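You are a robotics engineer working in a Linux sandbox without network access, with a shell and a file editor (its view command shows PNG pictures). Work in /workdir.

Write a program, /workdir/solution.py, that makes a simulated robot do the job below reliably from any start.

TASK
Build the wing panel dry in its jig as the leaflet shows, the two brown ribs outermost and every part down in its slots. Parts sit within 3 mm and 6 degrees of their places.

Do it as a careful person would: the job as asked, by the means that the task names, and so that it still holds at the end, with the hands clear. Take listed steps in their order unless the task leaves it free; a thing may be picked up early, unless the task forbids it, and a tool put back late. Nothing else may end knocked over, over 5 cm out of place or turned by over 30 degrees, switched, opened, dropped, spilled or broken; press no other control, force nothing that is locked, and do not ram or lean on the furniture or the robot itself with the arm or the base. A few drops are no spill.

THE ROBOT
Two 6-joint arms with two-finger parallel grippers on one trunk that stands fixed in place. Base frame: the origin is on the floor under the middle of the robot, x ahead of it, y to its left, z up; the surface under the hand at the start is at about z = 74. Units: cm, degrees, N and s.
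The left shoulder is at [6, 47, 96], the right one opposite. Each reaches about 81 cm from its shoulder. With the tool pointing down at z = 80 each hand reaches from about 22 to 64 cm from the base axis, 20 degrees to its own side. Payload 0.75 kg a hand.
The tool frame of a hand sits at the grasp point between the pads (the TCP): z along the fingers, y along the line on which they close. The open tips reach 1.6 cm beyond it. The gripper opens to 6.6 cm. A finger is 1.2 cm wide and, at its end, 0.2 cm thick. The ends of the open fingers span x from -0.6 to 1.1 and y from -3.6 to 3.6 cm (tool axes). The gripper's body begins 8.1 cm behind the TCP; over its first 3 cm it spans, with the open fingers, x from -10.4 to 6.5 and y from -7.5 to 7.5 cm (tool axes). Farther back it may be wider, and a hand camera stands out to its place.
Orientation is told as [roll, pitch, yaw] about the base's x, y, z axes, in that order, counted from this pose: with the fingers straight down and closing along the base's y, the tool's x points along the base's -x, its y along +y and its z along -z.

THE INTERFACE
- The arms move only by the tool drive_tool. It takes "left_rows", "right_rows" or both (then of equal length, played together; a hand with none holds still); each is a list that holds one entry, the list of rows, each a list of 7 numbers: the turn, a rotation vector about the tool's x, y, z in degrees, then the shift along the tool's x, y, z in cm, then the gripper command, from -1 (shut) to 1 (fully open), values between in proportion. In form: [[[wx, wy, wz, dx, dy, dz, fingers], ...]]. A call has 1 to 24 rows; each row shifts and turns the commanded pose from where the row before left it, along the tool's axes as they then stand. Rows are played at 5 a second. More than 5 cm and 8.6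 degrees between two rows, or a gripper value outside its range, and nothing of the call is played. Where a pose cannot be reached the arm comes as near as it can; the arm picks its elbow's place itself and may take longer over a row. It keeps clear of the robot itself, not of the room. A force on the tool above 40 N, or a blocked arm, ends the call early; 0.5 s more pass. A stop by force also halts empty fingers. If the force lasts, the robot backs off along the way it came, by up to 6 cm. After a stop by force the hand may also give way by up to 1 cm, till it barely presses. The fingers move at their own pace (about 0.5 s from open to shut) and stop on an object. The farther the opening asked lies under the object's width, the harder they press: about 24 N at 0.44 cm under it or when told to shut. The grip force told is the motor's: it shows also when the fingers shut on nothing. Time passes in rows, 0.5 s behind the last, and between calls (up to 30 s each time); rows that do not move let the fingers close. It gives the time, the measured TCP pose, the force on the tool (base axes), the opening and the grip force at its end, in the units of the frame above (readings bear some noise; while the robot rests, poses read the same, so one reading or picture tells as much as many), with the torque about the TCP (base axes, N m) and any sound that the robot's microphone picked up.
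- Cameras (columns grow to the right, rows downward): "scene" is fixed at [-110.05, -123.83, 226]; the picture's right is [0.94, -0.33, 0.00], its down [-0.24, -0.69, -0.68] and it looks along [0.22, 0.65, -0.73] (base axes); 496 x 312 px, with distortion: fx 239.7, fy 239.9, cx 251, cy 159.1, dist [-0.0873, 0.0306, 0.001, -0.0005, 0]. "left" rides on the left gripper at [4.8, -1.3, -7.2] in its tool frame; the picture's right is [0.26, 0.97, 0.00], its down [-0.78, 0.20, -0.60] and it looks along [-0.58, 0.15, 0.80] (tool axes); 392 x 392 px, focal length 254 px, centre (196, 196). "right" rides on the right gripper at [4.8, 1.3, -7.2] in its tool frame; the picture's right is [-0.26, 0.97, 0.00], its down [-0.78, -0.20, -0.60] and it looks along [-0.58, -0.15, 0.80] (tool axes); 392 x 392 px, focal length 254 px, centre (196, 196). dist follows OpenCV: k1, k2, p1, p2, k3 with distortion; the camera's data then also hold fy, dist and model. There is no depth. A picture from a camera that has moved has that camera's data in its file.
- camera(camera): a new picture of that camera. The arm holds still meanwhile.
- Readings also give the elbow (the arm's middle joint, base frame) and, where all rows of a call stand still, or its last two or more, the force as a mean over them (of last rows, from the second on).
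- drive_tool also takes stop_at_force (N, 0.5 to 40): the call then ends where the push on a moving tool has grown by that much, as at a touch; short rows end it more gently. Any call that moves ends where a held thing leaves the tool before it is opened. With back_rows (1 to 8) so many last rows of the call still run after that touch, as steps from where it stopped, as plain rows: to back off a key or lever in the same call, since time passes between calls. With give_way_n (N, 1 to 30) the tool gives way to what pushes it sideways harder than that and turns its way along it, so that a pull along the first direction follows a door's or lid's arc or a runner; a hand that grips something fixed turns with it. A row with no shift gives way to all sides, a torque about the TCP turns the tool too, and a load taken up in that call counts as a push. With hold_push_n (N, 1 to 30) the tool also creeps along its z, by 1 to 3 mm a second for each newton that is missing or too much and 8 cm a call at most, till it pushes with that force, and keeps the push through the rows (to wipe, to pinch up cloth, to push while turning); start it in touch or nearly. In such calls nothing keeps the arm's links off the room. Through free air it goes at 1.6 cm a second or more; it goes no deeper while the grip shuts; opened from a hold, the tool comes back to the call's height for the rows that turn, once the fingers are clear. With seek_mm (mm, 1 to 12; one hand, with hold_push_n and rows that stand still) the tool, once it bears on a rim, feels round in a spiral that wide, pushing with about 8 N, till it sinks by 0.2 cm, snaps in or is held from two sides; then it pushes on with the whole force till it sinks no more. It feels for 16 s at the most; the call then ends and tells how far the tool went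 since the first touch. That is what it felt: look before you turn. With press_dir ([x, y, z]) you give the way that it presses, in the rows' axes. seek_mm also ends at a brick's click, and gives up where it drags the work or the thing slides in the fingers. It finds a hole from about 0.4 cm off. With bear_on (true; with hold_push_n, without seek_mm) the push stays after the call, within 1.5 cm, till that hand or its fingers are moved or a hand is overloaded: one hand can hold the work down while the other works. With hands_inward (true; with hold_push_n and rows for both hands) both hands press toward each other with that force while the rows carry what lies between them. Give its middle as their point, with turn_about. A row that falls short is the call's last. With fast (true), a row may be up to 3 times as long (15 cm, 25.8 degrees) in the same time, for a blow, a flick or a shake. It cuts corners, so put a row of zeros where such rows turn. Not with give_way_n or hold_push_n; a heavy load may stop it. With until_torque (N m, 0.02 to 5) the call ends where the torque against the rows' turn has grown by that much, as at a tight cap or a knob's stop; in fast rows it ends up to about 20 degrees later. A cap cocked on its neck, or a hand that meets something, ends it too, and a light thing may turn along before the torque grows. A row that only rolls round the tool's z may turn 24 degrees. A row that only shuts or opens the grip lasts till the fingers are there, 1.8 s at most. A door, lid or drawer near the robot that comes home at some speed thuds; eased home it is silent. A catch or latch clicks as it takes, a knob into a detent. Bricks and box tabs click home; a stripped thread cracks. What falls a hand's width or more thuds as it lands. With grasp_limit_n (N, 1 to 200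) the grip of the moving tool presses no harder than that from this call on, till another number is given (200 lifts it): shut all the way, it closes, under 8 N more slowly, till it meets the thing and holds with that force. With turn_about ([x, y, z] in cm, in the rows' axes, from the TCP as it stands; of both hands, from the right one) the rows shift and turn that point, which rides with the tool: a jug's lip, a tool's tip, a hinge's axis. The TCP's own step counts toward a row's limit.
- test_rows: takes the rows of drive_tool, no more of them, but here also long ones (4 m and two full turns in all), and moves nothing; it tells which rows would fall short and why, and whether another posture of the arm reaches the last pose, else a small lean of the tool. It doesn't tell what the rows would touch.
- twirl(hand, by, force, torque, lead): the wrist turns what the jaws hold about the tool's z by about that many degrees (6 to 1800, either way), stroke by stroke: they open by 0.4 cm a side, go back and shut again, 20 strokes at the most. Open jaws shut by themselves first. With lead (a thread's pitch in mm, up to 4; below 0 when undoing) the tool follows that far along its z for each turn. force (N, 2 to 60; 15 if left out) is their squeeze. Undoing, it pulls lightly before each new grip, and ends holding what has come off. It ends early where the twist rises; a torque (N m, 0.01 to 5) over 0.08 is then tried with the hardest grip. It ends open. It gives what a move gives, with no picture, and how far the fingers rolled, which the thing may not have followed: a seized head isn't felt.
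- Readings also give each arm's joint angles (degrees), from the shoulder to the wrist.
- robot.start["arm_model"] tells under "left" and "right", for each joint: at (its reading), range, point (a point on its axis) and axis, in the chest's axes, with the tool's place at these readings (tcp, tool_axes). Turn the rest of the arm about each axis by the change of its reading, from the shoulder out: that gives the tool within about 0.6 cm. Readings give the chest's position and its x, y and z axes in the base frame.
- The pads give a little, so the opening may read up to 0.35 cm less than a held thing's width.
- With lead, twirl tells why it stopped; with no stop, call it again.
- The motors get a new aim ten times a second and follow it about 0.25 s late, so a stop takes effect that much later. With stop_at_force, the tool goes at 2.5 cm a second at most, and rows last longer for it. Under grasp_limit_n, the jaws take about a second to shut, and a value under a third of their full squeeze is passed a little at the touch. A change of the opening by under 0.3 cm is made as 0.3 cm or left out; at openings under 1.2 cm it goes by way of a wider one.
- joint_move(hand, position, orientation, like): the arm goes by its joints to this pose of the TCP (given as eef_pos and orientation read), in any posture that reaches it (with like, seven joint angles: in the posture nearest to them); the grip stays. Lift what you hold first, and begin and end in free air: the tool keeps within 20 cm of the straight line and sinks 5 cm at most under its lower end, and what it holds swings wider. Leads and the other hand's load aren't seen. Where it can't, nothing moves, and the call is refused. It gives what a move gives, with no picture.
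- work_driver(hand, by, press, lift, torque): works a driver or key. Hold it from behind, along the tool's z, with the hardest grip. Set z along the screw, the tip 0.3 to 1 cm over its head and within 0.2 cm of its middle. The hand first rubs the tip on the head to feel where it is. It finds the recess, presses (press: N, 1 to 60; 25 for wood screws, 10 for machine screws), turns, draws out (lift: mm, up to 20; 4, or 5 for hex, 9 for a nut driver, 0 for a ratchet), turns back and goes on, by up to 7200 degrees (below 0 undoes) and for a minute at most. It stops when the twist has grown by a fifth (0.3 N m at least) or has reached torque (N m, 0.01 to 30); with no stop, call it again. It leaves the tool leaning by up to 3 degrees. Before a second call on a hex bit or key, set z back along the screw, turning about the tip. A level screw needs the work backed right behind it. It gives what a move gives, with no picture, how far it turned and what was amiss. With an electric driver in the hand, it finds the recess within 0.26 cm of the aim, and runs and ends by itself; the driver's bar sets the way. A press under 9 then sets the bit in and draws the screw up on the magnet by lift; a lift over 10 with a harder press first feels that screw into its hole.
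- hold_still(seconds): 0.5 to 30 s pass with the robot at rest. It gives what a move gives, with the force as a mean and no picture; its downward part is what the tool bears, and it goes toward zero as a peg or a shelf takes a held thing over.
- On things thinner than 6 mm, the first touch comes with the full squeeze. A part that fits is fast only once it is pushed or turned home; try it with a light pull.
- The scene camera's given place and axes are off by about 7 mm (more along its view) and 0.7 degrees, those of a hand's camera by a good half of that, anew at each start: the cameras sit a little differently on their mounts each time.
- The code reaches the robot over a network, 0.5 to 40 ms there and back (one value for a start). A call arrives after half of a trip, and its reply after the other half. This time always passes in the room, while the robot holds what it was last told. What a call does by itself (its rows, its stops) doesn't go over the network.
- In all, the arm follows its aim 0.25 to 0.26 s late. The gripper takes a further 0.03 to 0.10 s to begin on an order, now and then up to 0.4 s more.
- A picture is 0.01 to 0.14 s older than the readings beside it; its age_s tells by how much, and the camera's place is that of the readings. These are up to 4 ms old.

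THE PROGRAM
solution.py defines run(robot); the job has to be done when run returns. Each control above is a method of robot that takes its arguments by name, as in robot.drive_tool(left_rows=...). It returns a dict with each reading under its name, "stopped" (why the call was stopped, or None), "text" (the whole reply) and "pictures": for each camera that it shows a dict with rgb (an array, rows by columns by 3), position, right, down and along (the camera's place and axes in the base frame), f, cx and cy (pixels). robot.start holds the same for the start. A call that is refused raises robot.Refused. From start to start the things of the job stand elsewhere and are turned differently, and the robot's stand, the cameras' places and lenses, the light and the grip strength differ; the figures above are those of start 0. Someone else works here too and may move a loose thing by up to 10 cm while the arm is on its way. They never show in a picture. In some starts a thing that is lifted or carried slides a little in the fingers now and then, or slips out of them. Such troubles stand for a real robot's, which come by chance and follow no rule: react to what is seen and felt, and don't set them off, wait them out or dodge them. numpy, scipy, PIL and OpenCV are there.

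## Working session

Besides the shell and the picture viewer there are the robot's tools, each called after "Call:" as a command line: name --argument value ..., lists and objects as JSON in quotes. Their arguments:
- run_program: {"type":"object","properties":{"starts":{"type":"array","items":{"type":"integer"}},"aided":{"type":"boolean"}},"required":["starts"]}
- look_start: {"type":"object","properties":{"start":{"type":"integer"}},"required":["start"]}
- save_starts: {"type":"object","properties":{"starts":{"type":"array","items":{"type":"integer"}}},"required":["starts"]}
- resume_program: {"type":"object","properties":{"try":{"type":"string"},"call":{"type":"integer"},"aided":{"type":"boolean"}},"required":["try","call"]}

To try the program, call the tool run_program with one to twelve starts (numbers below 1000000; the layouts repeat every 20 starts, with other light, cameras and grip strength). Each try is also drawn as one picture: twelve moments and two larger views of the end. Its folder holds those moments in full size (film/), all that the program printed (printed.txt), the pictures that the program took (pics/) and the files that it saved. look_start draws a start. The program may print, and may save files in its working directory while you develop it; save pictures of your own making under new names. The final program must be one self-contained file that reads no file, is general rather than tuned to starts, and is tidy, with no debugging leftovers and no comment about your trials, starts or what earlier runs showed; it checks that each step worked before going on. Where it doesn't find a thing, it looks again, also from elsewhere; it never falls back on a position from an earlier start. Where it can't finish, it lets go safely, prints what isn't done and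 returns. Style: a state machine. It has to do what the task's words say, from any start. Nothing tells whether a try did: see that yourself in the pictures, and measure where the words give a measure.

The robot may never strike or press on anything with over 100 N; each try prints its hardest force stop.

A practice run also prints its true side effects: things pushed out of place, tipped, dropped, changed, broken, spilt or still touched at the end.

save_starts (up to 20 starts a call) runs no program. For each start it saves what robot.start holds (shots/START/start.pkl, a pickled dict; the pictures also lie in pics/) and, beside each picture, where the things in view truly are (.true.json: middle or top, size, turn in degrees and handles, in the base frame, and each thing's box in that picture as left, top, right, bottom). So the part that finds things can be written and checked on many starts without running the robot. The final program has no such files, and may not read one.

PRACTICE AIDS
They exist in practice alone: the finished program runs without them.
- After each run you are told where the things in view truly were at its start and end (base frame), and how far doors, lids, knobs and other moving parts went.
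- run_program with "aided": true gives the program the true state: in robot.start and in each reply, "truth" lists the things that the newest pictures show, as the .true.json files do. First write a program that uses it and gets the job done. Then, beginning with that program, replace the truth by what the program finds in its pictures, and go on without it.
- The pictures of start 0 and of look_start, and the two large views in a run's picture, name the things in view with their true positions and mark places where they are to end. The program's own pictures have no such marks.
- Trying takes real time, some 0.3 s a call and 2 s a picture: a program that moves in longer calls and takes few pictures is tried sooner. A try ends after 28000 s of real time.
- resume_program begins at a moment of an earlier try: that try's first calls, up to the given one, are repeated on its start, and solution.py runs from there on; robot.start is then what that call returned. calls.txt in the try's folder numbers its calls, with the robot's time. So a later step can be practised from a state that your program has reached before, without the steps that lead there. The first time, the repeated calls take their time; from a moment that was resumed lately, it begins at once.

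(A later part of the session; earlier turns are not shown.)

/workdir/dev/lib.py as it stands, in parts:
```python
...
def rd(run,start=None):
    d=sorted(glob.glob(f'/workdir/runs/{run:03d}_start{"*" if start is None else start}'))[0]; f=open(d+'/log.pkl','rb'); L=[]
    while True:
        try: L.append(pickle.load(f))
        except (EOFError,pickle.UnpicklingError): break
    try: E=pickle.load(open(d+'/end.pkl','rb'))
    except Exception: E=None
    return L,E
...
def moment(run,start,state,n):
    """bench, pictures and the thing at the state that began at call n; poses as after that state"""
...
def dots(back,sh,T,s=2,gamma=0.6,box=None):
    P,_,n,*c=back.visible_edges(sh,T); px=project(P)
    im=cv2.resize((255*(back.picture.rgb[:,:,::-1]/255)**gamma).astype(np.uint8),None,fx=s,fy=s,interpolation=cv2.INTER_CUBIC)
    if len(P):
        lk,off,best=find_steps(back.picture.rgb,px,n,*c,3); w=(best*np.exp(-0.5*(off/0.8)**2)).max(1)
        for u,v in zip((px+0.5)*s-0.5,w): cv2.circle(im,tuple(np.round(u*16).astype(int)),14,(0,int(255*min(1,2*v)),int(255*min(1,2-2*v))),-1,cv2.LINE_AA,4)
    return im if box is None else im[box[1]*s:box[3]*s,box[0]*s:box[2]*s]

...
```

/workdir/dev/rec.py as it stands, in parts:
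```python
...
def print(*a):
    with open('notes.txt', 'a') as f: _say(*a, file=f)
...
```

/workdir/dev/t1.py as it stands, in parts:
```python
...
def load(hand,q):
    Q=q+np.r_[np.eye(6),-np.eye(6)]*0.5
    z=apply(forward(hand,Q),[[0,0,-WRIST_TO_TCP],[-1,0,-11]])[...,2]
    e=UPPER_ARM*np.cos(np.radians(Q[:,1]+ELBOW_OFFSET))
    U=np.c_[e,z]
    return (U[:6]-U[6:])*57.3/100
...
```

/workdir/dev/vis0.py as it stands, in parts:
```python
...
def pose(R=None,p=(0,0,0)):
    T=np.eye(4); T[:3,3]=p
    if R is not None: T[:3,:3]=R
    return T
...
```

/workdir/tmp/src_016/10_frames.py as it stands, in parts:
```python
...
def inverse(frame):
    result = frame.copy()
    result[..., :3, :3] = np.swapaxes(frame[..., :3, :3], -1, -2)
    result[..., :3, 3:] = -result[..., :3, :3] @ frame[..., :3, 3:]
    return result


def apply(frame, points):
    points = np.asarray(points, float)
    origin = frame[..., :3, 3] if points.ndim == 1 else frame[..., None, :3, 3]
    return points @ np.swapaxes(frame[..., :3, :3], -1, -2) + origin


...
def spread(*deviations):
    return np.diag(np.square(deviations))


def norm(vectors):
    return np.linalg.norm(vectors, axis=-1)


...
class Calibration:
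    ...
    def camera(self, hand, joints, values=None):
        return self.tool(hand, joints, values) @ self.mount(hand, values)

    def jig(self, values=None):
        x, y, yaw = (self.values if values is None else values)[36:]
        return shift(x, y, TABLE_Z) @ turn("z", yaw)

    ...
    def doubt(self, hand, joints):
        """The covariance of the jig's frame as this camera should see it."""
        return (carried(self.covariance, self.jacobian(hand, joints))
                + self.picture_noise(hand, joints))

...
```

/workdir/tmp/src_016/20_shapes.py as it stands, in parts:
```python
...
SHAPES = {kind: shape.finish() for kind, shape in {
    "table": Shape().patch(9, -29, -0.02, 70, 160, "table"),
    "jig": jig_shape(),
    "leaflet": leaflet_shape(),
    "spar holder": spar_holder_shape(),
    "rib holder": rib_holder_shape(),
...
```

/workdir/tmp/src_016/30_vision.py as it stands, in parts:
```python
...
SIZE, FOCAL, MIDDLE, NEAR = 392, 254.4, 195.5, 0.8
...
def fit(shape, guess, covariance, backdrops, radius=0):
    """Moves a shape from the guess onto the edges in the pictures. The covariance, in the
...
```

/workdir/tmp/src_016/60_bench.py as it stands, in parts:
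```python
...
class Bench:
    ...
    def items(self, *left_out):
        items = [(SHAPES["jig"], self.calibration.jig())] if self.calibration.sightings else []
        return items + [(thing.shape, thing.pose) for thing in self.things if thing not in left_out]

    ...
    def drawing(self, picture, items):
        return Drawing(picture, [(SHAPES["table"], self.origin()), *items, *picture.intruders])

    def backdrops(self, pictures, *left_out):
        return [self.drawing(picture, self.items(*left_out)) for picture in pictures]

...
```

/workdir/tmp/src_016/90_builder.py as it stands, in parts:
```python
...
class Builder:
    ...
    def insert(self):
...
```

```bash
cd /workdir; for k in 28 24 37; do echo == $k; awk '/approach trailing edge/{f=1} f' runs/016_start$k/notes.txt | grep -v "^     " | cut -c1-170 | head -60; done; awk '/^\[724\]/{f=1} /^\[788\]/{f=0} f' runs/016_start32/notes.txt | grep "^     \|^\[" | cut -c1-120
```

```text
== 28
[844] approach trailing edge right cost 6.1 lean 33 at [-0.   -6.3   0.22] [ 59.07 -55.66  74.81] up [ 0.01 -0.01  1.  ] heading -51
   located trailing edge 0.8 222 [ 0.02 -0.04 -0.04 -0.    0.03  0.03] max [0.02 0.05 0.04]
[846] pick
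   width 3.64 grasp [-0.09  0.    0.1  -0.    0.05 -0.  ]
[853] carry
[854] aim
   located trailing edge 0.59 412 [ 0.06 -0.01 -0.03 -0.76 -0.59 -0.41] max [0.2  0.03 0.24]
   in hand [-0.02 -0.01  0.04  0.72  0.76 -0.03] width 3.64
[858] carry
[861] aim
   located trailing edge 0.72 380 [-0.01 -0.04 -0.02  0.34  0.2  -0.04] max [0.01 0.05 0.12]
   in hand [ 0.06  0.02 -0.02 -0.15 -0.34 -0.14] width 3.64
[865] insert
[874] release
[877] inspect
   located trailing edge 0.49 427 [ 0.11  0.26  0.25 -1.07 -8.25  0.24] max [0.17 0.28 0.81]
   located trailing edge 0.77 680 [ 0.13  0.04  0.33  0.3  -8.44  0.02] max [0.17 0.04 0.69]
   SEAT [64.07 -8.21 76.83] 
[887] press trailing edge right way [-0.   -0.03 -0.19] z [ 0.26  0.46 -0.85]
[894] inspect
   located trailing edge 0.77 142 [ 0.14  0.05  0.24  0.3  -8.14 -0.08] max [0.17 0.05 0.59]
   located trailing edge 0.66 663 [ 0.11  0.06  0.31  0.08 -7.89  0.04] max [0.14 0.07 0.59]
   SEAT [64.07 -8.21 76.83] 
[903] press trailing edge right way [ 0.01 -0.06 -0.19] z [ 0.26  0.46 -0.85]
[911] inspect
   located trailing edge 0.77 141 [ 0.07 -0.    0.41  0.19 -1.03 -0.07] max [0.09 0.   0.5 ]
   located trailing edge 0.76 581 [ 0.09  0.07  0.3   0.03 -7.45 -0.02] max [0.11 0.07 0.56]
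   SEAT [64.07 -8.21 76.83] 
[921] press trailing edge right way [ 0.03 -0.07 -0.19] z [ 0.26  0.46 -0.85]
[929] inspect
   located trailing edge 0.73 142 [ 0.11  0.06  0.23  0.15 -7.37 -0.06] max [0.14 0.07 0.51]
   located trailing edge 0.78 635 [ 0.09  0.04  0.3   0.06 -7.18 -0.06] max [0.12 0.04 0.56]
   TROUBLE 1 the trailing edge is not down in its slots
   SEAT [64.07 -8.21 76.83] 
[938] approach trailing edge right cost 8.8 lean 33 at [-0.   -6.3   0.22] [63.95 -8.17 77.09] up [0.13 0.   0.99] heading 0
   located trailing edge 0.7 153 [ 0.01 -0.    0.    0.11 -0.07 -0.  ] max [0.02 0.   0.04]
[941] pick
   INTERRUPTED the fingers missed the trailing edge
   TROUBLE 2 the fingers missed the trailing edge
[950] recover
   TROUBLE 3 the trailing edge is not where it was
[953] survey
   match_standing trailing edge 0.66 653 [65.89 -8.14 77.55] [0.13 0.   0.99]
   match_fallen trailing edge 0.78 622 [65.94 -8.15 77.57] [ 0.4  -0.    0.92]
   missing {}
   found trailing edge [65.94 -8.15 77.57] up [ 0.4  -0.    0.92] heading 0
[966] examine
   match_standing trailing edge 0.87 841 [65.89 -8.06 77.5 ] [ 0.39 -0.    0.92]
   match_fallen trailing edge 0.87 841 [65.89 -8.07 77.51] [ 0.39 -0.    0.92]
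   examined trailing edge [65.89 -8.06 77.5 ] up [ 0.39 -0.    0.92] heading 0
[975] approach trailing edge right cost 6.5 lean 14 at [ 0.07 -6.3  -0.27] [65.89 -8.06 77.5 ] up [ 0.39 -0.    0.92] heading 0
   located trailing edge 0.83 200 [ 0.02 -0.05 -0.04 -0.06  0.01 -0.04] max [0.05 0.05 0.04]
[977] pick
   width 3.6 grasp [ 0.07 -0.   -0.07  0.   -0.2  -0.  ]
[984] carry
[985] aim
   located trailing edge 0.76 382 [ 0.   -0.07  0.07  0.31 -0.61  0.03] max [0.04 0.08 0.17]
   in hand [ 0.06 -0.01  0.05  0.6  -0.31  0.11] width 3.6
[989] insert
[994] release
== 24
[688] approach trailing edge right cost 4.4 lean 14 at [ 0.07 -6.3  -0.27] [ 51.94 -45.07  75.98] up [-0.01  0.08  1.  ] heading -89
   located trailing edge 0.92 177 [-0.03  0.02 -0.02  0.06  0.01  0.02] max [0.02 0.04 0.04]
[692] pick
   width 3.62 grasp [ 0.03 -0.    0.05 -0.    0.19 -0.  ]
[699] carry
[702] aim
   located trailing edge 0.55 403 [ 0.05  0.08  0.11 -0.27 -1.44 -0.57] max [0.21 0.11 0.22]
   in hand [-0.11 -0.02  0.12  1.52  0.34 -0.21] width 3.62
[706] carry
[709] aim
   located trailing edge 0.49 439 [-0.03  0.12 -0.19 -1.14  0.02  0.22] max [0.03 0.14 0.5 ]
   in hand [-0.1   0.01 -0.08 -0.1   1.1   0.33] width 3.62
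[713] carry
[716] aim
   located trailing edge 0.44 353 [ 0.09 -0.04  0.04  0.14 -0.67 -0.61] max [0.26 0.06 0.1 ]
   in hand [ 0.03 -0.03  0.03  0.8  -0.06 -0.45] width 3.62
[720] carry
[723] aim
   located trailing edge 0.47 336 [-0.15 -0.09  0.    0.32  1.43  1.03] max [0.44 0.13 0.12]
   in hand [ 0.09  0.05 -0.01 -1.62 -0.44  0.63] width 3.62
[727] carry
[730] aim
   located trailing edge 0.73 334 [ 0.09 -0.11 -0.1  -0.2  -1.03 -0.6 ] max [0.25 0.13 0.19]
   in hand [ 0.13 -0.02 -0.05  1.14  0.27 -0.33] width 3.62
[734] carry
[737] aim
   located trailing edge 0.53 418 [-0.05  0.21  0.08 -0.25  0.36  0.32] max [0.13 0.22 0.16]
   in hand [-0.22  0.    0.05 -0.43  0.21  0.25] width 3.62
[741] carry
[744] aim
   located trailing edge 0.39 422 [ 0.08 -0.08  0.19  0.79 -0.71 -0.54] max [0.23 0.1  0.42]
   in hand [ 0.04 -0.04  0.11  0.84 -0.73 -0.44] width 3.62
[748] carry
[751] aim
   located trailing edge 0.64 361 [-0.12  0.02 -0.12 -0.44  1.59  0.84] max [0.32 0.05 0.33]
   in hand [ 0.    0.05 -0.07 -1.75  0.33  0.5 ] width 3.62
[755] carry
[758] aim
   located trailing edge 0.91 171 [ 0.02 -0.13 -0.05  0.05 -0.49 -0.12] max [0.13 0.05 0.08]
   in hand [ 0.14 -0.   -0.03  0.5  -0.04 -0.01] width 3.62
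[759] insert
[764] release
[767] inspect
   located trailing edge 0.75 186 [-0.01 -0.01 -0.   -0.02  0.02  0.01] max [0.01 0.01 0.01]
   TROUBLE 1 the trailing edge did not go into its slots
   rest [ 43.24 -44.9   75.3 ] 
[770] approach trailing edge right cost 3.7 lean 25 at [ 0.06 -6.3  -0.2 ] [ 43.24 -44.91  75.93] up [0. 0. 1.] heading 90
   located trailing edge 0.7 199 [ 0.01  0.02 -0.    0.03  0.    0.04] max [0.02 0.02 0.01]
[772] pick
   width 3.6 grasp [ 0.02  0.   -0.08 -0.   -0.01 -0.  ]
[779] carry
[780] aim
   located trailing edge 0.44 423 [0.02 0.11 0.24 0.37 0.97 0.15] max [0.08 0.11 0.37]
   in hand [-0.18 -0.06  0.13 -0.92 -0.39 -0.31] width 3.6
[784] carry
[787] aim
   located trailing edge 0.6 355 [-0.11 -0.05 -0.16 -0.57  1.08  0.59] max [0.27 0.07 0.35]
   in hand [ 0.09  0.06 -0.06 -1.26  0.47  0.18] width 3.6
[791] insert
[797] release
== 37
[771] approach trailing edge right cost 6.4 lean 14 at [ 0.07 -6.3  -0.27] [ 52.72 -49.36  75.96] up [-0. -0.  1.] heading 95
   located trailing edge 0.73 182 [ 0.01 -0.   -0.03  0.05  0.07  0.07] max [0.01 0.04 0.04]
[774] pick
   width 3.61 grasp [ 0.   -0.   -0.01  0.   -0.12 -0.  ]
[781] carry
[782] aim
   located trailing edge 0.61 354 [ 0.08  0.02 -0.01 -0.56 -0.58 -0.46] max [0.22 0.05 0.16]
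   in hand [-0.03 -0.04  0.04  0.65  0.62 -0.25] width 3.61
[786] insert
[790] release
[793] inspect
   located trailing edge 0.58 347 [ 0.02  0.19 -0.03 -0.83  0.25 -0.06] max [0.04 0.21 0.26]
   SEAT [64.07 -8.71 76.38] OK
[797] check
   located main spar 0.51 854 [ 0.02  0.03  0.04  0.08 -0.25  0.  ] max [0.02 0.03 0.06]
   located rear spar 0.6 701 [ 0.01 -0.04  0.09 -0.01  0.47 -0.02] max [0.03 0.04 0.09]
   located foam rib 0.35 448 [-0.04  0.06 -0.04 -0.1   0.02  0.04] max [0.04 0.06 0.04]
   located end rib 0.65 299 [-0.01  0.04  0.04 -0.27 -0.18 -0.15] max [0.02 0.07 0.06]
   located foam rib 0.39 485 [-0.04  0.04  0.05  0.65  0.13  0.03] max [0.04 0.04 0.07]
   located foam rib 0.39 406 [-0.07  0.05  0.02 -0.56  0.07 -0.23] max [0.08 0.1  0.03]
   located end rib 0.62 341 [ 0.    0.05 -0.01  0.05 -0.29 -0.08] max [0.01 0.06 0.04]
   located foam rib 0.45 460 [-0.04  0.06  0.03 -0.53 -0.19 -0.15] max [0.05 0.1  0.06]
   located foam rib 0.45 478 [-0.05  0.03  0.03 -0.74 -0.22 -0.22] max [0.06 0.08 0.06]
   located carbon tube 0.37 526 [-0.01 -0.01  0.02  0.07 -0.01  0.06] max [0.02 0.01 0.04]
   located stringer 0.64 818 [-0.03 -0.1  -0.01 -0.17  0.35 -0.04] max [0.04 0.1  0.06]
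   located trailing edge 0.7 576 [ 0.05 -0.    0.   -0.06  0.16 -0.11] max [0.09 0.01 0.02]
   located leading edge 0.55 654 [ 0.05 -0.02  0.05 -0.1  -0.26 -0.01] max [0.05 0.02 0.08]
   located servo mount 0.36 295 [ 0.02  0.07 -0.03  0.57 -0.25  0.21] max [0.03 0.08 0.07]
   located servo mount 0.34 348 [ 0.06  0.04  0.02 -0.76 -0.34 -0.22] max [0.06 0.08 0.07]
[810] finish
The wing panel is built.
[724] insert
     725 z 79.05 miss [-0.04 -0.11 -0.26] [-0.23  0.28 -0.01]
     726 z 78.55 miss [-0.32 -0.23 -0.71] [-0.62  0.81  0.05]
     727 z 78.40 miss [-0.13 -0.11 -0.24] [-0.23  0.28  0.02]
     728 z 78.42 miss [0.06 0.01 0.06] [ 0.15 -0.15  0.01]
     729 z 77.95 miss [ 0.   -0.05 -0.16] [-0.11  0.2   0.11]
     730 z 76.70 miss [0.03 0.04 0.26] [ 0.06 -0.16  0.06]
[730] release
[733] inspect
[743] press trailing edge right way [-0.31 -0.01 -0.23] z [ 0.26  0.46 -0.85]
     746 z 79.86 miss [0.07 0.1  0.2 ] [ 0.23 -0.01 -0.08]
     747 z 77.96 miss [-0.06  0.   -0.  ] [ 0.12 -0.12  0.21]
     748 z 77.06 miss [0.2  0.07 0.4 ] [ 0.07 -0.44  0.01]
     749 z 76.83 miss [0.37 0.11 0.65] [ 0.62 -0.79  0.01]
     750 z 76.83 miss [0.42 0.11 0.67] [ 0.33 -0.67 -0.42]
     751 z 80.00 miss [ 0.02  0.03 -0.04] [0.06 0.02 0.02]
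[751] inspect
[760] press trailing edge right way [-0.27  0.04 -0.23] z [ 0.26  0.46 -0.85]
     762 z 79.86 miss [-0.01  0.02  0.08] [-0.08  0.04 -0.09]
     763 z 77.96 miss [-0.16 -0.04 -0.23] [-0.1   0.33  0.18]
     764 z 77.86 miss [0.2  0.01 0.29] [-0.04 -0.18 -0.23]
     765 z 77.81 miss [0.2  0.11 0.27] [ 0.42 -0.4  -0.28]
     766 z 77.91 miss [-0.09 -0.12 -0.17] [-0.24  0.28 -0.13]
     767 z 77.89 miss [0.08 0.01 0.07] [ 0.07 -0.22 -0.1 ]
     768 z 77.06 miss [0.22 0.1  0.41] [ 0.26 -0.53 -0.16]
     769 z 76.83 miss [0.43 0.   0.67] [ 0.61 -0.79 -0.09]
     770 z 76.83 miss [ 0.54 -0.12  0.68] [ 0.37 -0.58 -0.53]
     771 z 76.83 miss [ 0.45 -0.12  0.66] [ 0.56 -0.67 -0.6 ]
     772 z 79.99 miss [-0.05  0.02 -0.18] [-0.03  0.29  0.1 ]
[772] inspect
[780] press trailing edge right way [-0.19  0.04 -0.19] z [ 0.26  0.46 -0.85]
     781 z 79.82 miss [ 0.02 -0.05  0.08] [-0.07 -0.18  0.03]
     782 z 77.92 miss [-0.07 -0.   -0.02] [-0.06  0.19  0.08]
     783 z 77.02 miss [0.05 0.08 0.44] [ 0.14 -0.12  0.12]
     784 z 76.83 miss [0.36 0.02 0.65] [ 0.62 -0.79 -0.09]
     785 z 76.83 miss [ 0.41 -0.08  0.65] [ 0.67 -0.71 -0.47]
     786 z 76.83 miss [ 0.42 -0.16  0.62] [ 0.49 -0.62 -0.29]
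     787 z 79.95 miss [-0.08  0.05 -0.03] [0.11 0.12 0.12]
[787] inspect
[796] survey
[808] survey
[826] survey
[844] survey
[861] survey
[877] survey
[893] survey
[910] survey
[926] survey
[942] survey
[949] survey
[961] give_up
[961] finish
```

```bash
cd /workdir; awk '/approach carbon/{f=1} /approach trailing/{f=0} f' runs/016_start24/notes.txt | grep -v "^     " | cut -c1-170;  awk '/\] check/{f=1} f' runs/016_start24/notes.txt | grep -v "^     " | grep "^\[\|stringer\|tube\|TROU" | cut -c1-170; python3 - <<'E'
import sys; sys.path.insert(0,'/workdir/dev')
from lib import *
L,E=rd(16,24); last=None
for n,(nm,k,r) in enumerate(L):
    if isinstance(r,dict):
        for t in r.get('truth') or []:
            if t['name']=='spruce stringer' and n>590:
                c=(t['centre'],t['yaw'])
                if c!=last: print(n,nm,c)
                last=c
E
```

```text
[539] approach carbon tube right cost 0.2 lean 12 at [0.   1.3  0.23] [ 42.13 -29.95  75.94] up [0.01 0.   1.  ] heading -90
   located carbon tube 0.49 208 [-0.01  0.18  0.04  1.17  0.01 -0.06] max [0.18 0.03 0.38]
[542] pick
   width 0.9 grasp [-0.   -0.    0.   -0.   -0.28 -0.  ]
[549] carry
[550] aim
   located carbon tube 0.62 251 [ 0.01 -0.09  0.02 -1.16 -0.1   0.21] max [0.07 0.09 0.35]
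   in hand [-0.08  0.   -0.02 -0.14 -1.16  0.19] width 0.9
[553] insert
[556] release
[559] inspect
   located carbon tube 0.54 288 [ 0.06  0.63 -0.01  0.64  0.52  0.08] max [0.09 0.63 0.2 ]
   located carbon tube 0.58 613 [ 0.05  0.77 -0.02  0.61  0.04  0.13] max [0.09 0.77 0.19]
   TROUBLE 1 the carbon tube is not down in its slots
   SEAT [45.3  -3.82 77.81] 
[568] approach carbon tube right cost 0.6 lean 12 at [0.   1.3  0.23] [45.24 -4.58 78.29] up [-0.    0.01  1.  ] heading 180
   located carbon tube 0.6 157 [ 0.03 -0.03  0.03 -0.43 -0.01  0.  ] max [0.03 0.03 0.15]
[571] pick
   width 0.9 grasp [-0.05  0.    0.02 -0.   -0.22  0.  ]
[579] carry
[580] aim
   located carbon tube 0.59 212 [-0.   -0.03 -0.32  1.17 -0.14  0.24] max [0.07 0.06 0.65]
   in hand [-0.02  0.01 -0.3   0.19 -1.17  0.21] width 0.9
[584] insert
[589] release
[592] inspect
   located carbon tube 0.51 235 [ 0.04 -0.17 -0.1   0.16  0.02  0.09] max [0.07 0.17 0.15]
   located carbon tube 0.53 585 [ 0.06  0.17 -0.01  0.11  0.06  0.04] max [0.07 0.17 0.04]
   SEAT [45.3  -3.82 77.81] 
[603] press carbon tube right way [0.06 0.17 0.  ] z [-0.  0. -1.]
[610] inspect
   located carbon tube 0.63 197 [-0.02  0.   -0.02 -0.02 -0.02  0.02] max [0.02 0.   0.03]
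   SEAT [45.3  -3.82 77.81] OK
[614] examine
   examined stringer [ 41.56 -33.84  75.91] up [0.05 0.   1.  ] heading 90
[619] approach stringer right cost 0.8 lean 24 at [-0.   -2.5   0.21] [ 41.56 -33.84  75.91] up [0.05 0.   1.  ] heading 90
   located stringer 0.69 329 [-0.1  -0.02 -0.02  0.03  1.58  0.04] max [0.02 0.11 0.04]
[621] pick
   width 0.49 grasp [-0.09  0.   -0.07 -0.   -0.32  0.  ]
[628] carry
[629] aim
   located stringer 0.58 419 [-0.03  0.11 -0.11 -0.17  0.34  0.44] max [0.16 0.12 0.16]
   in hand [-0.06  0.01 -0.14 -0.49  0.17  0.27] width 0.49
[633] insert
[638] release
[641] inspect
   located stringer 0.51 519 [ 0.04 -0.04 -0.09 -0.16  0.19  0.11] max [0.07 0.05 0.13]
   SEAT [52.86 -3.86 77.72] OK
[645] examine
   examined leading edge [ 43.15 -38.71  76.39] up [ 0.01 -0.    1.  ] heading 90
[651] approach leading edge right cost 0.7 lean 0 at [0.   2.5  0.45] [ 43.15 -38.71  76.39] up [ 0.01 -0.    1.  ] heading 90
   located leading edge 0.75 171 [ 0.04 -0.02 -0.03  0.01  0.17 -0.05] max [0.02 0.06 0.03]
[653] pick
   width 1.62 grasp [-0.03  0.    0.03  0.   -0.27  0.  ]
[660] carry
[661] aim
   located leading edge 0.6 328 [-0.   -0.01  0.14  0.21 -0.1   0.2 ] max [0.06 0.01 0.2 ]
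   in hand [ 0.01  0.01  0.15  0.1  -0.21  0.2 ] width 1.62
[665] insert
[671] release
[674] inspect
   located leading edge 0.38 314 [-0.    0.34 -0.   -0.24 -0.06 -0.05] max [0.02 0.34 0.07]
   located leading edge 0.5 622 [-0.01  0.09  0.09  0.05  3.42 -0.  ] max [0.13 0.09 0.15]
   SEAT [42.79 -3.8  76.15] OK
[684] examine
   examined trailing edge [ 51.94 -45.07  75.98] up [-0.01  0.08  1.  ] heading -89
[804] check
   located carbon tube 0.36 490 [ 0.02 -0.05  0.01 -0.3  -0.03 -0.04] max [0.03 0.05 0.09]
   located stringer 0.51 959 [ 0.04  0.13  0.62  0.21 -2.91 -0.05] max [0.05 0.13 0.7 ]
[817] press main spar right way [-0.03 -0.05 -0.24] z [-0.    0.14 -0.99]
[826] check
   located carbon tube 0.27 475 [ 0.02 -0.12  0.01 -0.13 -0.   -0.03] max [0.03 0.12 0.05]
   located stringer 0.47 725 [ 0.23 -0.21 -0.53 -0.74 -6.89 -0.12] max [0.28 0.21 0.78]
[836] press stringer right way [-0.13  0.2   0.5 ] z [ 0.07  0.27 -0.96]
[847] check
   located carbon tube 0.31 310 [-0.4   0.45 -1.4  -1.66 -2.54 -0.24] max [0.52 0.49 1.9 ]
   located stringer 0.5 841 [ 0.09 -0.1   0.04 -0.49 -0.03 -0.21] max [0.14 0.1  0.18]
[858] press carbon tube right way [-0.45  0.48  1.33] z [-0.    0.14 -0.99]
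[873] check
   located carbon tube 0.48 520 [ 0.01 -0.38  0.07 -0.14 -0.04 -0.05] max [0.02 0.38 0.11]
   located stringer 0.56 875 [ 0.02  0.    0.07  0.03 -0.23  0.03] max [0.03 0.   0.08]
[886] press carbon tube right way [ 0.01 -0.38 -0.06] z [-0.    0.14 -0.99]
[898] check
   located carbon tube 0.35 448 [-0.03 -0.02  0.06 -0.1   0.02 -0.14] max [0.07 0.02 0.09]
   located stringer 0.37 835 [ 0.03  0.16  0.15  1.04 -0.11  0.06] max [0.05 0.16 0.44]
[910] press stringer right way [-0.03 -0.14 -0.1 ] z [ 0.07  0.27 -0.96]
[919] check
   located carbon tube 0.38 470 [-0.04 -0.09  0.01  0.24 -0.02  0.08] max [0.06 0.09 0.08]
   located stringer 0.5 765 [ 0.04  0.01 -0.09  0.28 -0.03  0.07] max [0.06 0.01 0.17]
[930] finish
591 drive_tool ([43.2, -33.6, 75.8], 1.0)
628 drive_tool ([43.3, -33.5, 78.6], 1.0)
629 drive_tool ([52.7, -5.1, 80.7], -89.0)
631 drive_tool ([52.7, -5.0, 80.7], -89.0)
634 drive_tool ([52.7, -5.1, 80.0], -89.0)
635 drive_tool ([52.7, -5.2, 79.7], -90.0)
636 drive_tool ([52.7, -5.1, 79.4], -90.0)
637 drive_tool ([52.7, -5.1, 79.3], -90.0)
638 drive_tool ([52.7, -5.1, 78.2], -90.0)
797 drive_tool ([52.6, -5.1, 78.2], -90.0)
799 drive_tool ([52.7, -5.1, 78.2], -90.0)
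844 drive_tool ([52.8, -5.0, 78.2], -90.0)
845 drive_tool ([52.7, -5.0, 78.2], -90.0)
863 drive_tool ([52.7, -5.0, 78.3], -90.0)
864 drive_tool ([52.7, -5.1, 78.4], -90.0)
869 drive_tool ([52.7, -5.1, 78.5], -90.0)
870 drive_tool ([52.7, -5.1, 78.4], -90.0)
871 drive_tool ([52.5, -5.1, 79.0], -90.0)
872 drive_tool ([52.5, -5.1, 79.1], -90.0)
873 drive_tool ([52.7, -5.1, 78.2], -90.0)
895 drive_tool ([52.7, -5.1, 78.3], -90.0)
896 drive_tool ([52.7, -5.1, 78.2], -90.0)
```

```bash
cd /workdir; cat > dev/t_a.py <<'E'
from lib import *
b,P,th,s=moment(16,24,'examine',614)
print(s['things'][s['index']][1][:3,3], th.pose[:3,3]); print([(t.kind,t.middle) for t in b.things if 'holder' in t.kind or t.kind in('leading edge','trailing edge')])
ims=[dots(x,th.shape,th.pose) for x in b.backdrops(P,th)]
b,P,th,s=moment(16,24,'inspect',641)
ims2=[dots(x,th.shape,th.pose) for x in b.backdrops(P,th)]
cv2.imwrite('tmp/a.png',np.vstack([np.hstack(ims),np.hstack(ims2)]))
E
python3 dev/t_a.py
```

```text
[ 43.19 -33.89  75.29] [ 41.56 -33.82  75.51]
[('spar holder', array([34.33, -8.35, 74.96])), ('rib holder', array([55.62, 30.33, 74.66])), ('leading edge', array([ 43.26, -38.61,  76.41])), ('strip holder', array([ 43.2, -38.1,  74.9])), ('trailing edge', array([ 52.  , -44.97,  75.93]))]
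```

View /workdir/tmp/a.png

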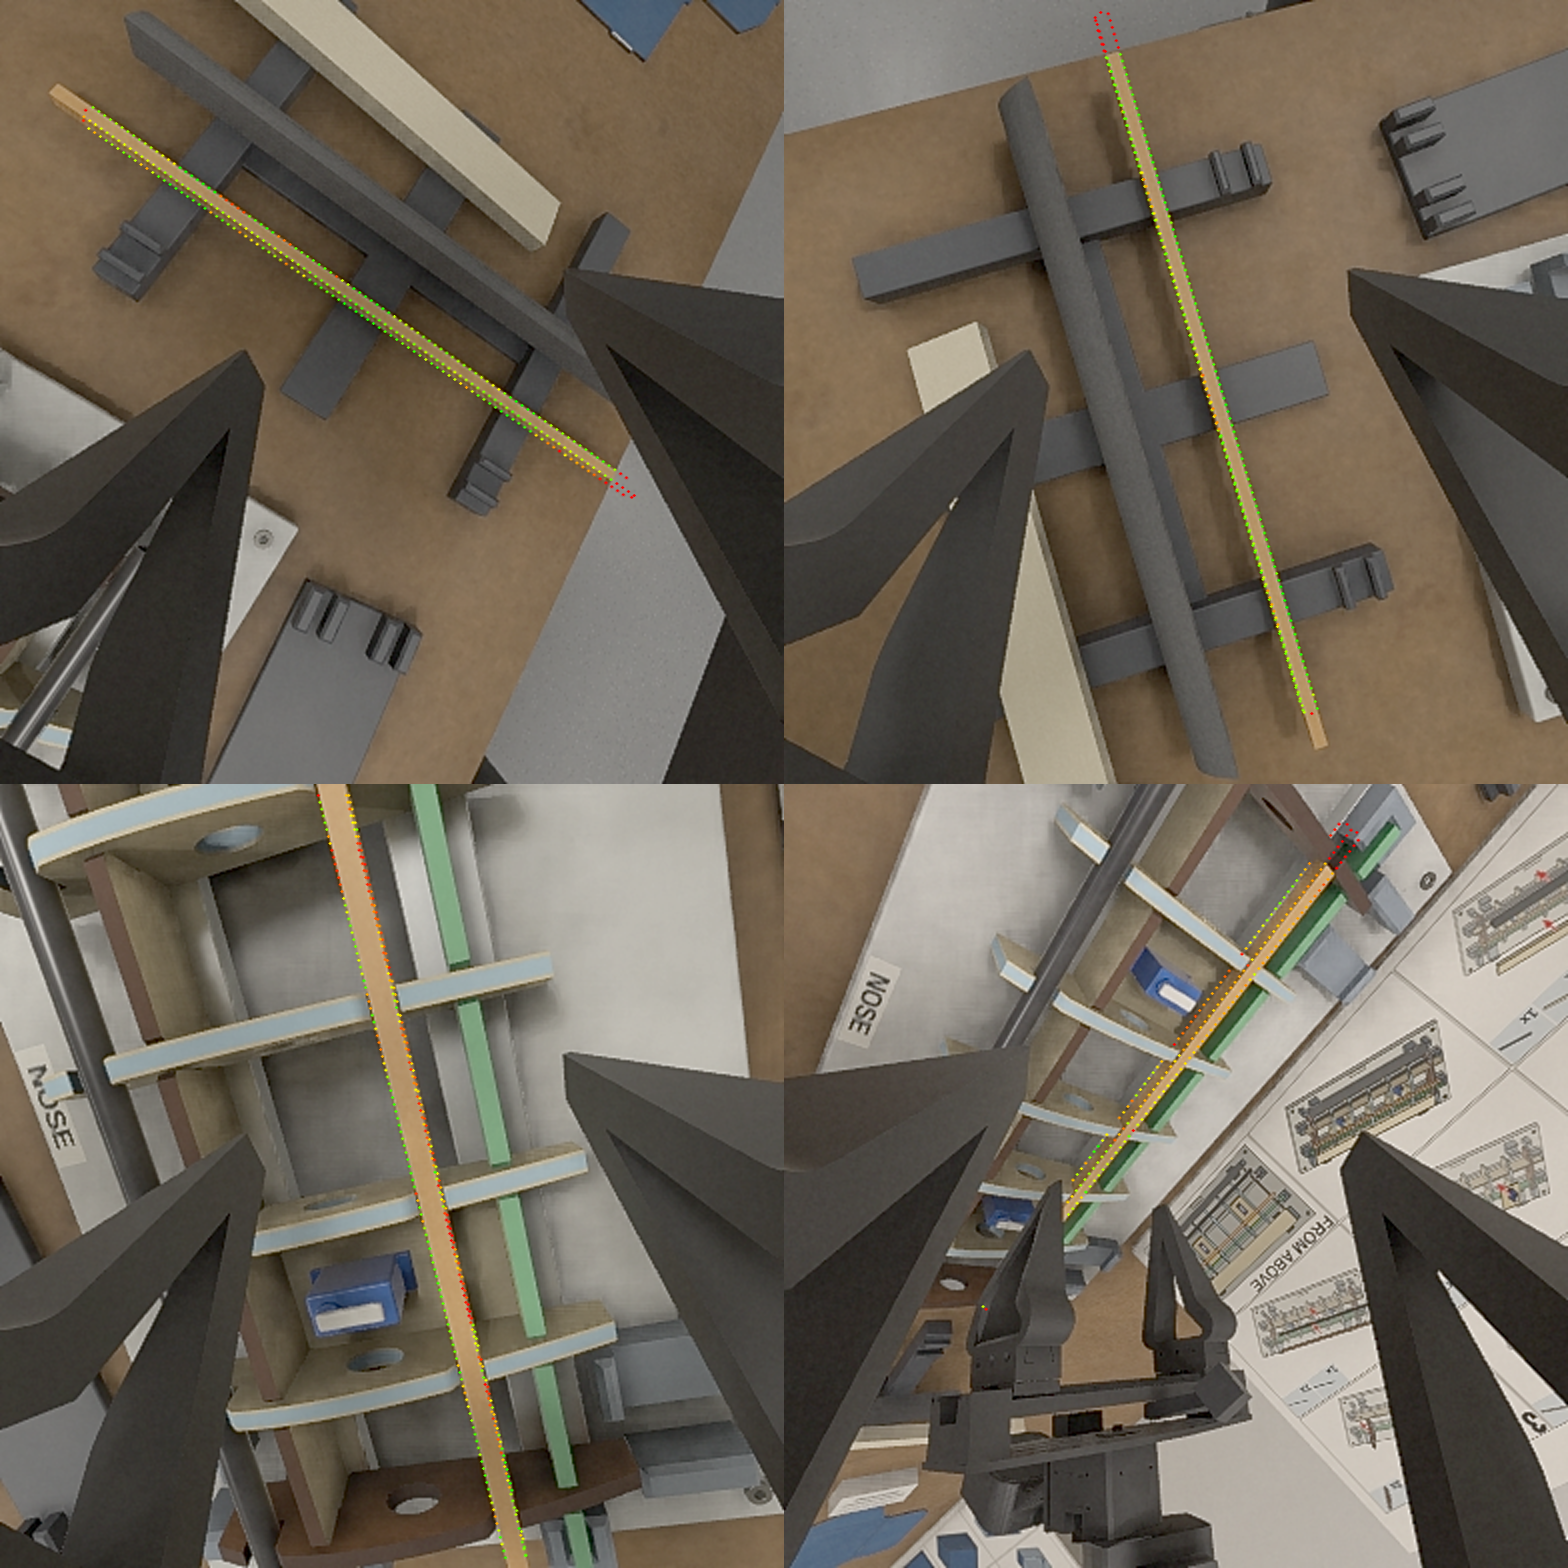

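```bash
cd /workdir; cat dev/t_reg.py dev/t_regs.py dev/t_sc.py dev/t_cal.py; ls runs; python3 - <<'E'
import sys; sys.path.insert(0,'/workdir/dev')
from lib import *
L,E=rd(16,24)
print([ (k,type(v).__name__) for k,v in L[631][2].items()]); print(L[631][0]); print(L[632][0], list(L[632][2].keys())); print(L[632][2]['truth'][:2])
E
```

```text
import os
from lib import *
run=int(os.environ.get('RUN',15)); _rd=rd
class Fixed(Picture):
    camera=None
def register(b,p,th,loose):
    back=[Drawing(p,[TABLE]+b.items()[1:]+p.intruders)]; cal=b.calibration
    doubt=cal.doubt(p.hand,p.joints)*loose
    r=fit(SHAPES['jig'],cal.jig(),doubt,back,0)
    q=Fixed.__new__(Fixed); q.__dict__=dict(p.__dict__); q.camera=cal.jig()@inverse(r.pose)@p.camera
    return q,r
for start in map(int,sys.argv[1:]):
  S=pickle.load(open(glob.glob(f'/workdir/runs/{run:03d}_start{start}')[0]+'/snaps.pkl','rb'))
  c=_rd(run,start); import lib; lib.rd=lambda *a:c
  for s in S:
    st=s['state']
    if st not in('inspect','check') or s['index'] is None or s['seat'] is None: continue
    b,P,th,s=moment(run,start,st,s['n']); cal=b.calibration
    if st=='inspect': th.pose=seat_pose(th,cal.jig()@s['seat']); todo=[(th,s['seat'])]
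    else: todo=[(t,x[2]) for t,x in zip(b.things,s['things']) if x[2] is not None]
    for t,x in zip(b.things,s['things']):
        if x[2] is not None: t.pose=seat_pose(t,cal.jig()@x[2])
    R=[register(b,p,th,4) for p in P]
    for th,seat in todo:
        g=seat_pose(th,cal.jig()@seat); o=[]
        for PP in (P,[q for q,r in R]):
            r=fit(th.shape,g,spread(0.15,0.15,0.15,1,1,0.7),b.backdrops(PP,th),10); e=apply(r.pose,th.shape.vertices)-apply(g,th.shape.vertices)
            o+=[r.score,*e.mean(0),*abs(e).max(0)]
        print(start,s['n'],st,th.kind.replace(' ','_'),*np.round(o,2),'|',*[f"{r.score:.2f}/{r.count}/{norm(apply(r.pose@inverse(cal.jig()),th.middle)-th.middle):.2f}" for q,r in R])
import sys,numpy as np,collections
np.set_printoptions(suppress=True,precision=2,linewidth=200)
D=collections.defaultdict(list)
for l in open('/workdir/tmp/reg.txt'):
    w=l.split()
    if '|' in w: D[w[2],w[3]].append([float(x) for x in w[4:18]])
for k,v in sorted(D.items()):
    v=np.array(v); print(k[0][:3],k[1][:6],len(v),*[f'{np.median(x[:,0]):.2f} sd {np.sqrt((x[:,1:4]**2).mean(0))} p90 {np.percentile(x[:,4:],90,axis=0)}' for x in (v[:,:7],v[:,7:])])
import os
from lib import *
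run=int(os.environ.get('RUN',15)); _rd=rd
for start in map(int,sys.argv[1:]):
  S=pickle.load(open(glob.glob(f'/workdir/runs/{run:03d}_start{start}')[0]+'/snaps.pkl','rb'))
  c=_rd(run,start); import lib; lib.rd=lambda *a:c
  for s in S:
    st=s['state']
    if st not in('approach','aim','inspect') or s['index'] is None: continue
    try: b,P,th,s=moment(run,start,st,s['n'])
    except Exception as e: continue
    if not P: continue
    B=b.backdrops(P,th); cal=b.calibration
    tool=cal.tool(s['hand'],read_q([p for p in P if p.hand==s['hand']][0].last,s['hand']))
    if st=='inspect': g=s['target']; r=fit(th.shape,g,spread(0.15,0.15,0.15,1,1,0.7),B,10); st+='S' if s['seat'] is not None else 'R'
    if st=='aim': g=tool@inverse(s['grasp']); r=fit(th.shape,g,carried(spread(0.2,0.04,0.2,0.8,2,0.4),adjoint(s['grasp']@FINGERTIP)),B,25)
    if st=='approach':
        g=s['things'][s['index']][1]; tip=shift(*apply(inverse(g)@tool,[0,0,3])*[1,1,0]); r=fit(th.shape,g,carried(spread(0.25,0.25,0.15,1,1,1),adjoint(tip)),B,18)
    print(start,s['n'],st,th.kind.replace(' ','_'),len(P),f'{r.score:.2f}',r.count,*twist_between(g,r.pose).round(2))
from lib import *
# stack all sightings; test extra shared parameters against the residuals
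def feats(hand,q):
    a=np.radians(q); u=a[1]+np.radians(ELBOW_OFFSET); f=a[1]+a[2]; T=forward(hand,q); z=T[:3,2]
    sg=-SIDE[hand]; R1=turn('z',sg*q[0]); ax2=R1[:3,1]; R3=R1@turn('y',q[1]+q[2]); ax4=R3[:3,2]*sg; ax5=(R3@turn('z',sg*q[3]))[:3,1]
    g=np.array([0,0,-1.]); m=np.cross(z,g)
    return {'sag2u':(1,np.sin(u)),'sag2f':(1,np.sin(f)),'sag2h':(1,m@ax2),'sag3f':(2,np.sin(f)),'sag3h':(2,m@ax2),'sag4':(3,m@ax4),'sag5':(4,m@ax5)}
names=['sag2u','sag2f','sag2h','sag3f','sag3h','sag4','sag5','dirn1','dirn2','dirn3','dirn4','dirn5','dirn6']
data=[]
for k in range(20):
    L,E=survey_run(k); cal=restore(E); rows=[]
    P=pictures(L,cal)
    for hand,q,seen,W,J in cal.sightings:
        r=twist_between(cal.jig_in_camera(hand,q),seen); J=cal.jacobian(hand,q); o=cal.SLICE[hand].start+6
        F=feats(hand,q); X=[J[:,o+F[n][0]]*F[n][1] for n in names[:7]]
        p=[p for p in P if p.hand==hand and np.allclose(p.joints,q)][0]
        prev=[read_q(x[2],hand) for x in L[:p.n] if x[0] in('drive_tool','joint_move','start')]
        d=np.sign(prev[-1]-prev[-2])
        X+=[J[:,o+j]*d[j] for j in range(6)]
        Lw=np.linalg.cholesky(W).T
        rows.append((Lw@r,Lw@J,Lw@np.array(X).T))
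    r,J,X=[np.concatenate(c) for c in zip(*rows)]
    Lp=np.diag(1/np.sqrt(np.diag(cal.prior)))
    r=np.r_[r,Lp@(cal.expected-cal.values)]; J=np.r_[J,Lp]; X=np.r_[X,np.zeros((39,X.shape[1]))]
    Q=np.eye(len(r))-J@np.linalg.pinv(J); data.append((Q@r,Q@X))
    print(k,len(cal.sightings),round(r@r,1),len(r)-39,cal.values[36:],cal.values[6:12],cal.values[24:30],cal.values[:3],cal.values[18:21])
r,X=[np.concatenate(c) for c in zip(*data)]
print('chi2',r@r)
for sel in (range(7),range(7,13)):
    A=X[:,list(sel)]; x=np.linalg.lstsq(A,r,rcond=None)[0]; print([names[i] for i in sel],x,np.sqrt(np.diag(np.linalg.inv(A.T@A))),((r-A@x)**2).sum())
print('per start',sum(((r-X[:,:7]@np.linalg.solve(X[:,:7].T@X[:,:7]+np.eye(7)/0.3**2,X[:,:7].T@r))**2).sum() for r,X in data))
002_start1
003_start0
004_start2
005_start2
006_start2
006_start5
007_start2
007_start5
008_start2
009_start1
010_start0
010_start10
010_start2
010_start3
010_start4
010_start5
010_start6
010_start7
010_start8
010_start9
011_start11
011_start12
011_start13
011_start14
011_start15
011_start16
011_start17
011_start18
011_start19
012_start2
013_start2
014_start2
015_start0
015_start1
015_start2
015_start3
015_start4
015_start5
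015_start6
015_start7
016_start20
016_start24
016_start26
016_start28
016_start32
016_start37
[('stopped', 'NoneType'), ('text', 'str'), ('clock', 'float'), ('left_eef_pos', 'list'), ('left_orientation', 'list'), ('left_wrist_force', 'list'), ('left_torque', 'list'), ('left_width', 'float'), ('left_finger_force', 'float'), ('left_joint angles', 'list'), ('left_elbow', 'list'), ('right_eef_pos', 'list'), ('right_orientation', 'list'), ('right_wrist_force', 'list'), ('right_torque', 'list'), ('right_width', 'float'), ('right_finger_force', 'float'), ('right_joint angles', 'list'), ('right_elbow', 'list'), ("left joints allow a turn about the tool's z of", 'list'), ('chest position', 'list'), ('chest axes', 'list'), ('truth', 'list'), ('pictures', 'dict')]
drive_tool
drive_tool ['stopped', 'text', 'clock', 'left_eef_pos', 'left_orientation', 'left_wrist_force', 'left_torque', 'left_width', 'left_finger_force', 'left_joint angles', 'left_elbow', 'right_eef_pos', 'right_orientation', 'right_wrist_force', 'right_torque', 'right_width', 'right_finger_force', 'right_joint angles', 'right_elbow', "left joints allow a turn about the tool's z of", 'chest position', 'chest axes', 'truth', 'pictures']
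[{'name': 'main spar', 'centre': [47.2, -3.4, 77.6], 'size': [35.0, 0.5, 2.9], 'yaw': -90.0, 'tilt': 0, 'foot_top_z': [76.2, 79.1]}, {'name': 'rear spar', 'centre': [54.7, -3.4, 77.1], 'size': [35.0, 0.5, 1.8], 'yaw': -90.0, 'tilt': 0, 'foot_top_z': [76.2, 78.0]}]
```

```bash
cd /workdir; cat > dev/t_reg2.py <<'E'
import os
from lib import *
run=int(os.environ.get('RUN',16)); _rd=rd
for start in map(int,sys.argv[1:]):
  S=pickle.load(open(glob.glob(f'/workdir/runs/{run:03d}_start{start}')[0]+'/snaps.pkl','rb'))
  c=_rd(run,start); import lib; lib.rd=lambda *a:c; out={}
  for s in S:
    st=s['state']
    if st not in('aim','check','inspect') or s['index'] is None or s['seat'] is None: continue
    b,P,th,s=moment(run,start,st,s['n']); cal=b.calibration
    for p in P:
        back=[b.drawing(p,b.items()[1:])]
        r=fit(SHAPES['jig'],cal.jig(),cal.doubt(p.hand,p.joints)*4+spread(*[0.05]*6),back,10)
        pt=cal.jig()@s['seat']@[0,0,1,1]; e=apply(r.pose@inverse(cal.jig()),pt[:3])-pt[:3]
        ray=pt[:3]-p.camera[:3,3]; d=norm(ray); lat=norm(np.cross(e,ray/d))
        out.setdefault((st,'own' if p.hand==s['hand'] else 'other'),[]).append((r.score,r.count,lat,lat/d*FOCAL,d))
  for k,v in out.items():
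    v=np.array(v); ok=(v[:,0]>0.3)&(v[:,1]>150); print(start,k,len(v),ok.sum(),'score',np.median(v[:,0]).round(2),'n',np.median(v[:,1]),'lat cm',np.percentile(v[ok,2],[50,90,100]),'px',np.percentile(v[ok,3],[50,90,100]),'d',np.median(v[:,4]).round())
E
dev/par dev/t_reg2.py 24 26 37 28
```

```text
24 ('aim', 'own') 25 17 score 0.34 n 336.0 lat cm [0.03 0.06 0.08] px [0.66 1.34 1.55] d 13.0
24 ('aim', 'other') 25 24 score 0.42 n 522.0 lat cm [0.07 0.11 0.14] px [0.58 1.07 1.14] d 30.0
24 ('inspect', 'own') 23 21 score 0.38 n 562.0 lat cm [0.03 0.06 0.09] px [0.5  0.86 1.02] d 13.0
24 ('inspect', 'other') 17 16 score 0.49 n 474.0 lat cm [0.05 0.09 0.11] px [0.42 0.71 0.84] d 32.0
24 ('check', 'own') 12 12 score 0.4 n 779.0 lat cm [0.08 0.13 0.16] px [0.82 1.35 1.49] d 26.0
24 ('check', 'other') 12 11 score 0.43 n 736.5 lat cm [0.06 0.13 0.18] px [0.67 1.21 1.75] d 26.0
37 ('aim', 'own') 16 10 score 0.4 n 398.5 lat cm [0.02 0.04 0.05] px [0.39 0.77 0.85] d 14.0
37 ('aim', 'other') 16 16 score 0.42 n 586.5 lat cm [0.03 0.07 0.08] px [0.31 0.56 0.62] d 31.0
37 ('inspect', 'own') 17 16 score 0.43 n 496.0 lat cm [0.03 0.05 0.06] px [0.49 0.81 1.05] d 13.0
37 ('inspect', 'other') 15 15 score 0.46 n 594.0 lat cm [0.03 0.05 0.05] px [0.25 0.37 0.38] d 31.0
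37 ('check', 'own') 2 2 score 0.42 n 854.0 lat cm [0.02 0.02 0.02] px [0.22 0.23 0.24] d 27.0
37 ('check', 'other') 2 2 score 0.44 n 814.5 lat cm [0.05 0.05 0.05] px [0.41 0.44 0.45] d 29.0
26 ('aim', 'own') 15 6 score 0.32 n 315.0 lat cm [0.02 0.03 0.05] px [0.39 0.64 0.86] d 12.0
26 ('aim', 'other') 15 14 score 0.39 n 542.0 lat cm [0.09 0.17 0.19] px [0.79 1.4  1.5 ] d 32.0
26 ('inspect', 'own') 23 22 score 0.43 n 571.0 lat cm [0.02 0.09 0.13] px [0.52 1.6  2.44] d 12.0
26 ('inspect', 'other') 15 13 score 0.4 n 507.0 lat cm [0.06 0.11 0.13] px [0.44 0.82 1.02] d 32.0
26 ('check', 'own') 2 2 score 0.45 n 808.0 lat cm [0.04 0.05 0.05] px [0.41 0.52 0.55] d 26.0
26 ('check', 'other') 2 2 score 0.45 n 531.0 lat cm [0.12 0.18 0.19] px [1.1  1.71 1.86] d 29.0
28 ('aim', 'own') 17 11 score 0.38 n 289.0 lat cm [0.03 0.04 0.05] px [0.65 0.95 1.13] d 12.0
28 ('aim', 'other') 17 16 score 0.44 n 502.0 lat cm [0.03 0.07 0.09] px [0.29 0.62 0.75] d 30.0
28 ('inspect', 'own') 29 28 score 0.4 n 627.0 lat cm [0.03 0.06 0.13] px [0.48 1.33 2.74] d 12.0
28 ('inspect', 'other') 19 16 score 0.47 n 490.0 lat cm [0.04 0.06 0.09] px [0.32 0.54 0.78] d 31.0
28 ('check', 'own') 2 2 score 0.39 n 885.0 lat cm [0.02 0.02 0.02] px [0.2  0.23 0.24] d 24.0
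28 ('check', 'other') 2 2 score 0.47 n 782.5 lat cm [0.05 0.05 0.05] px [0.51 0.55 0.57] d 27.0
```

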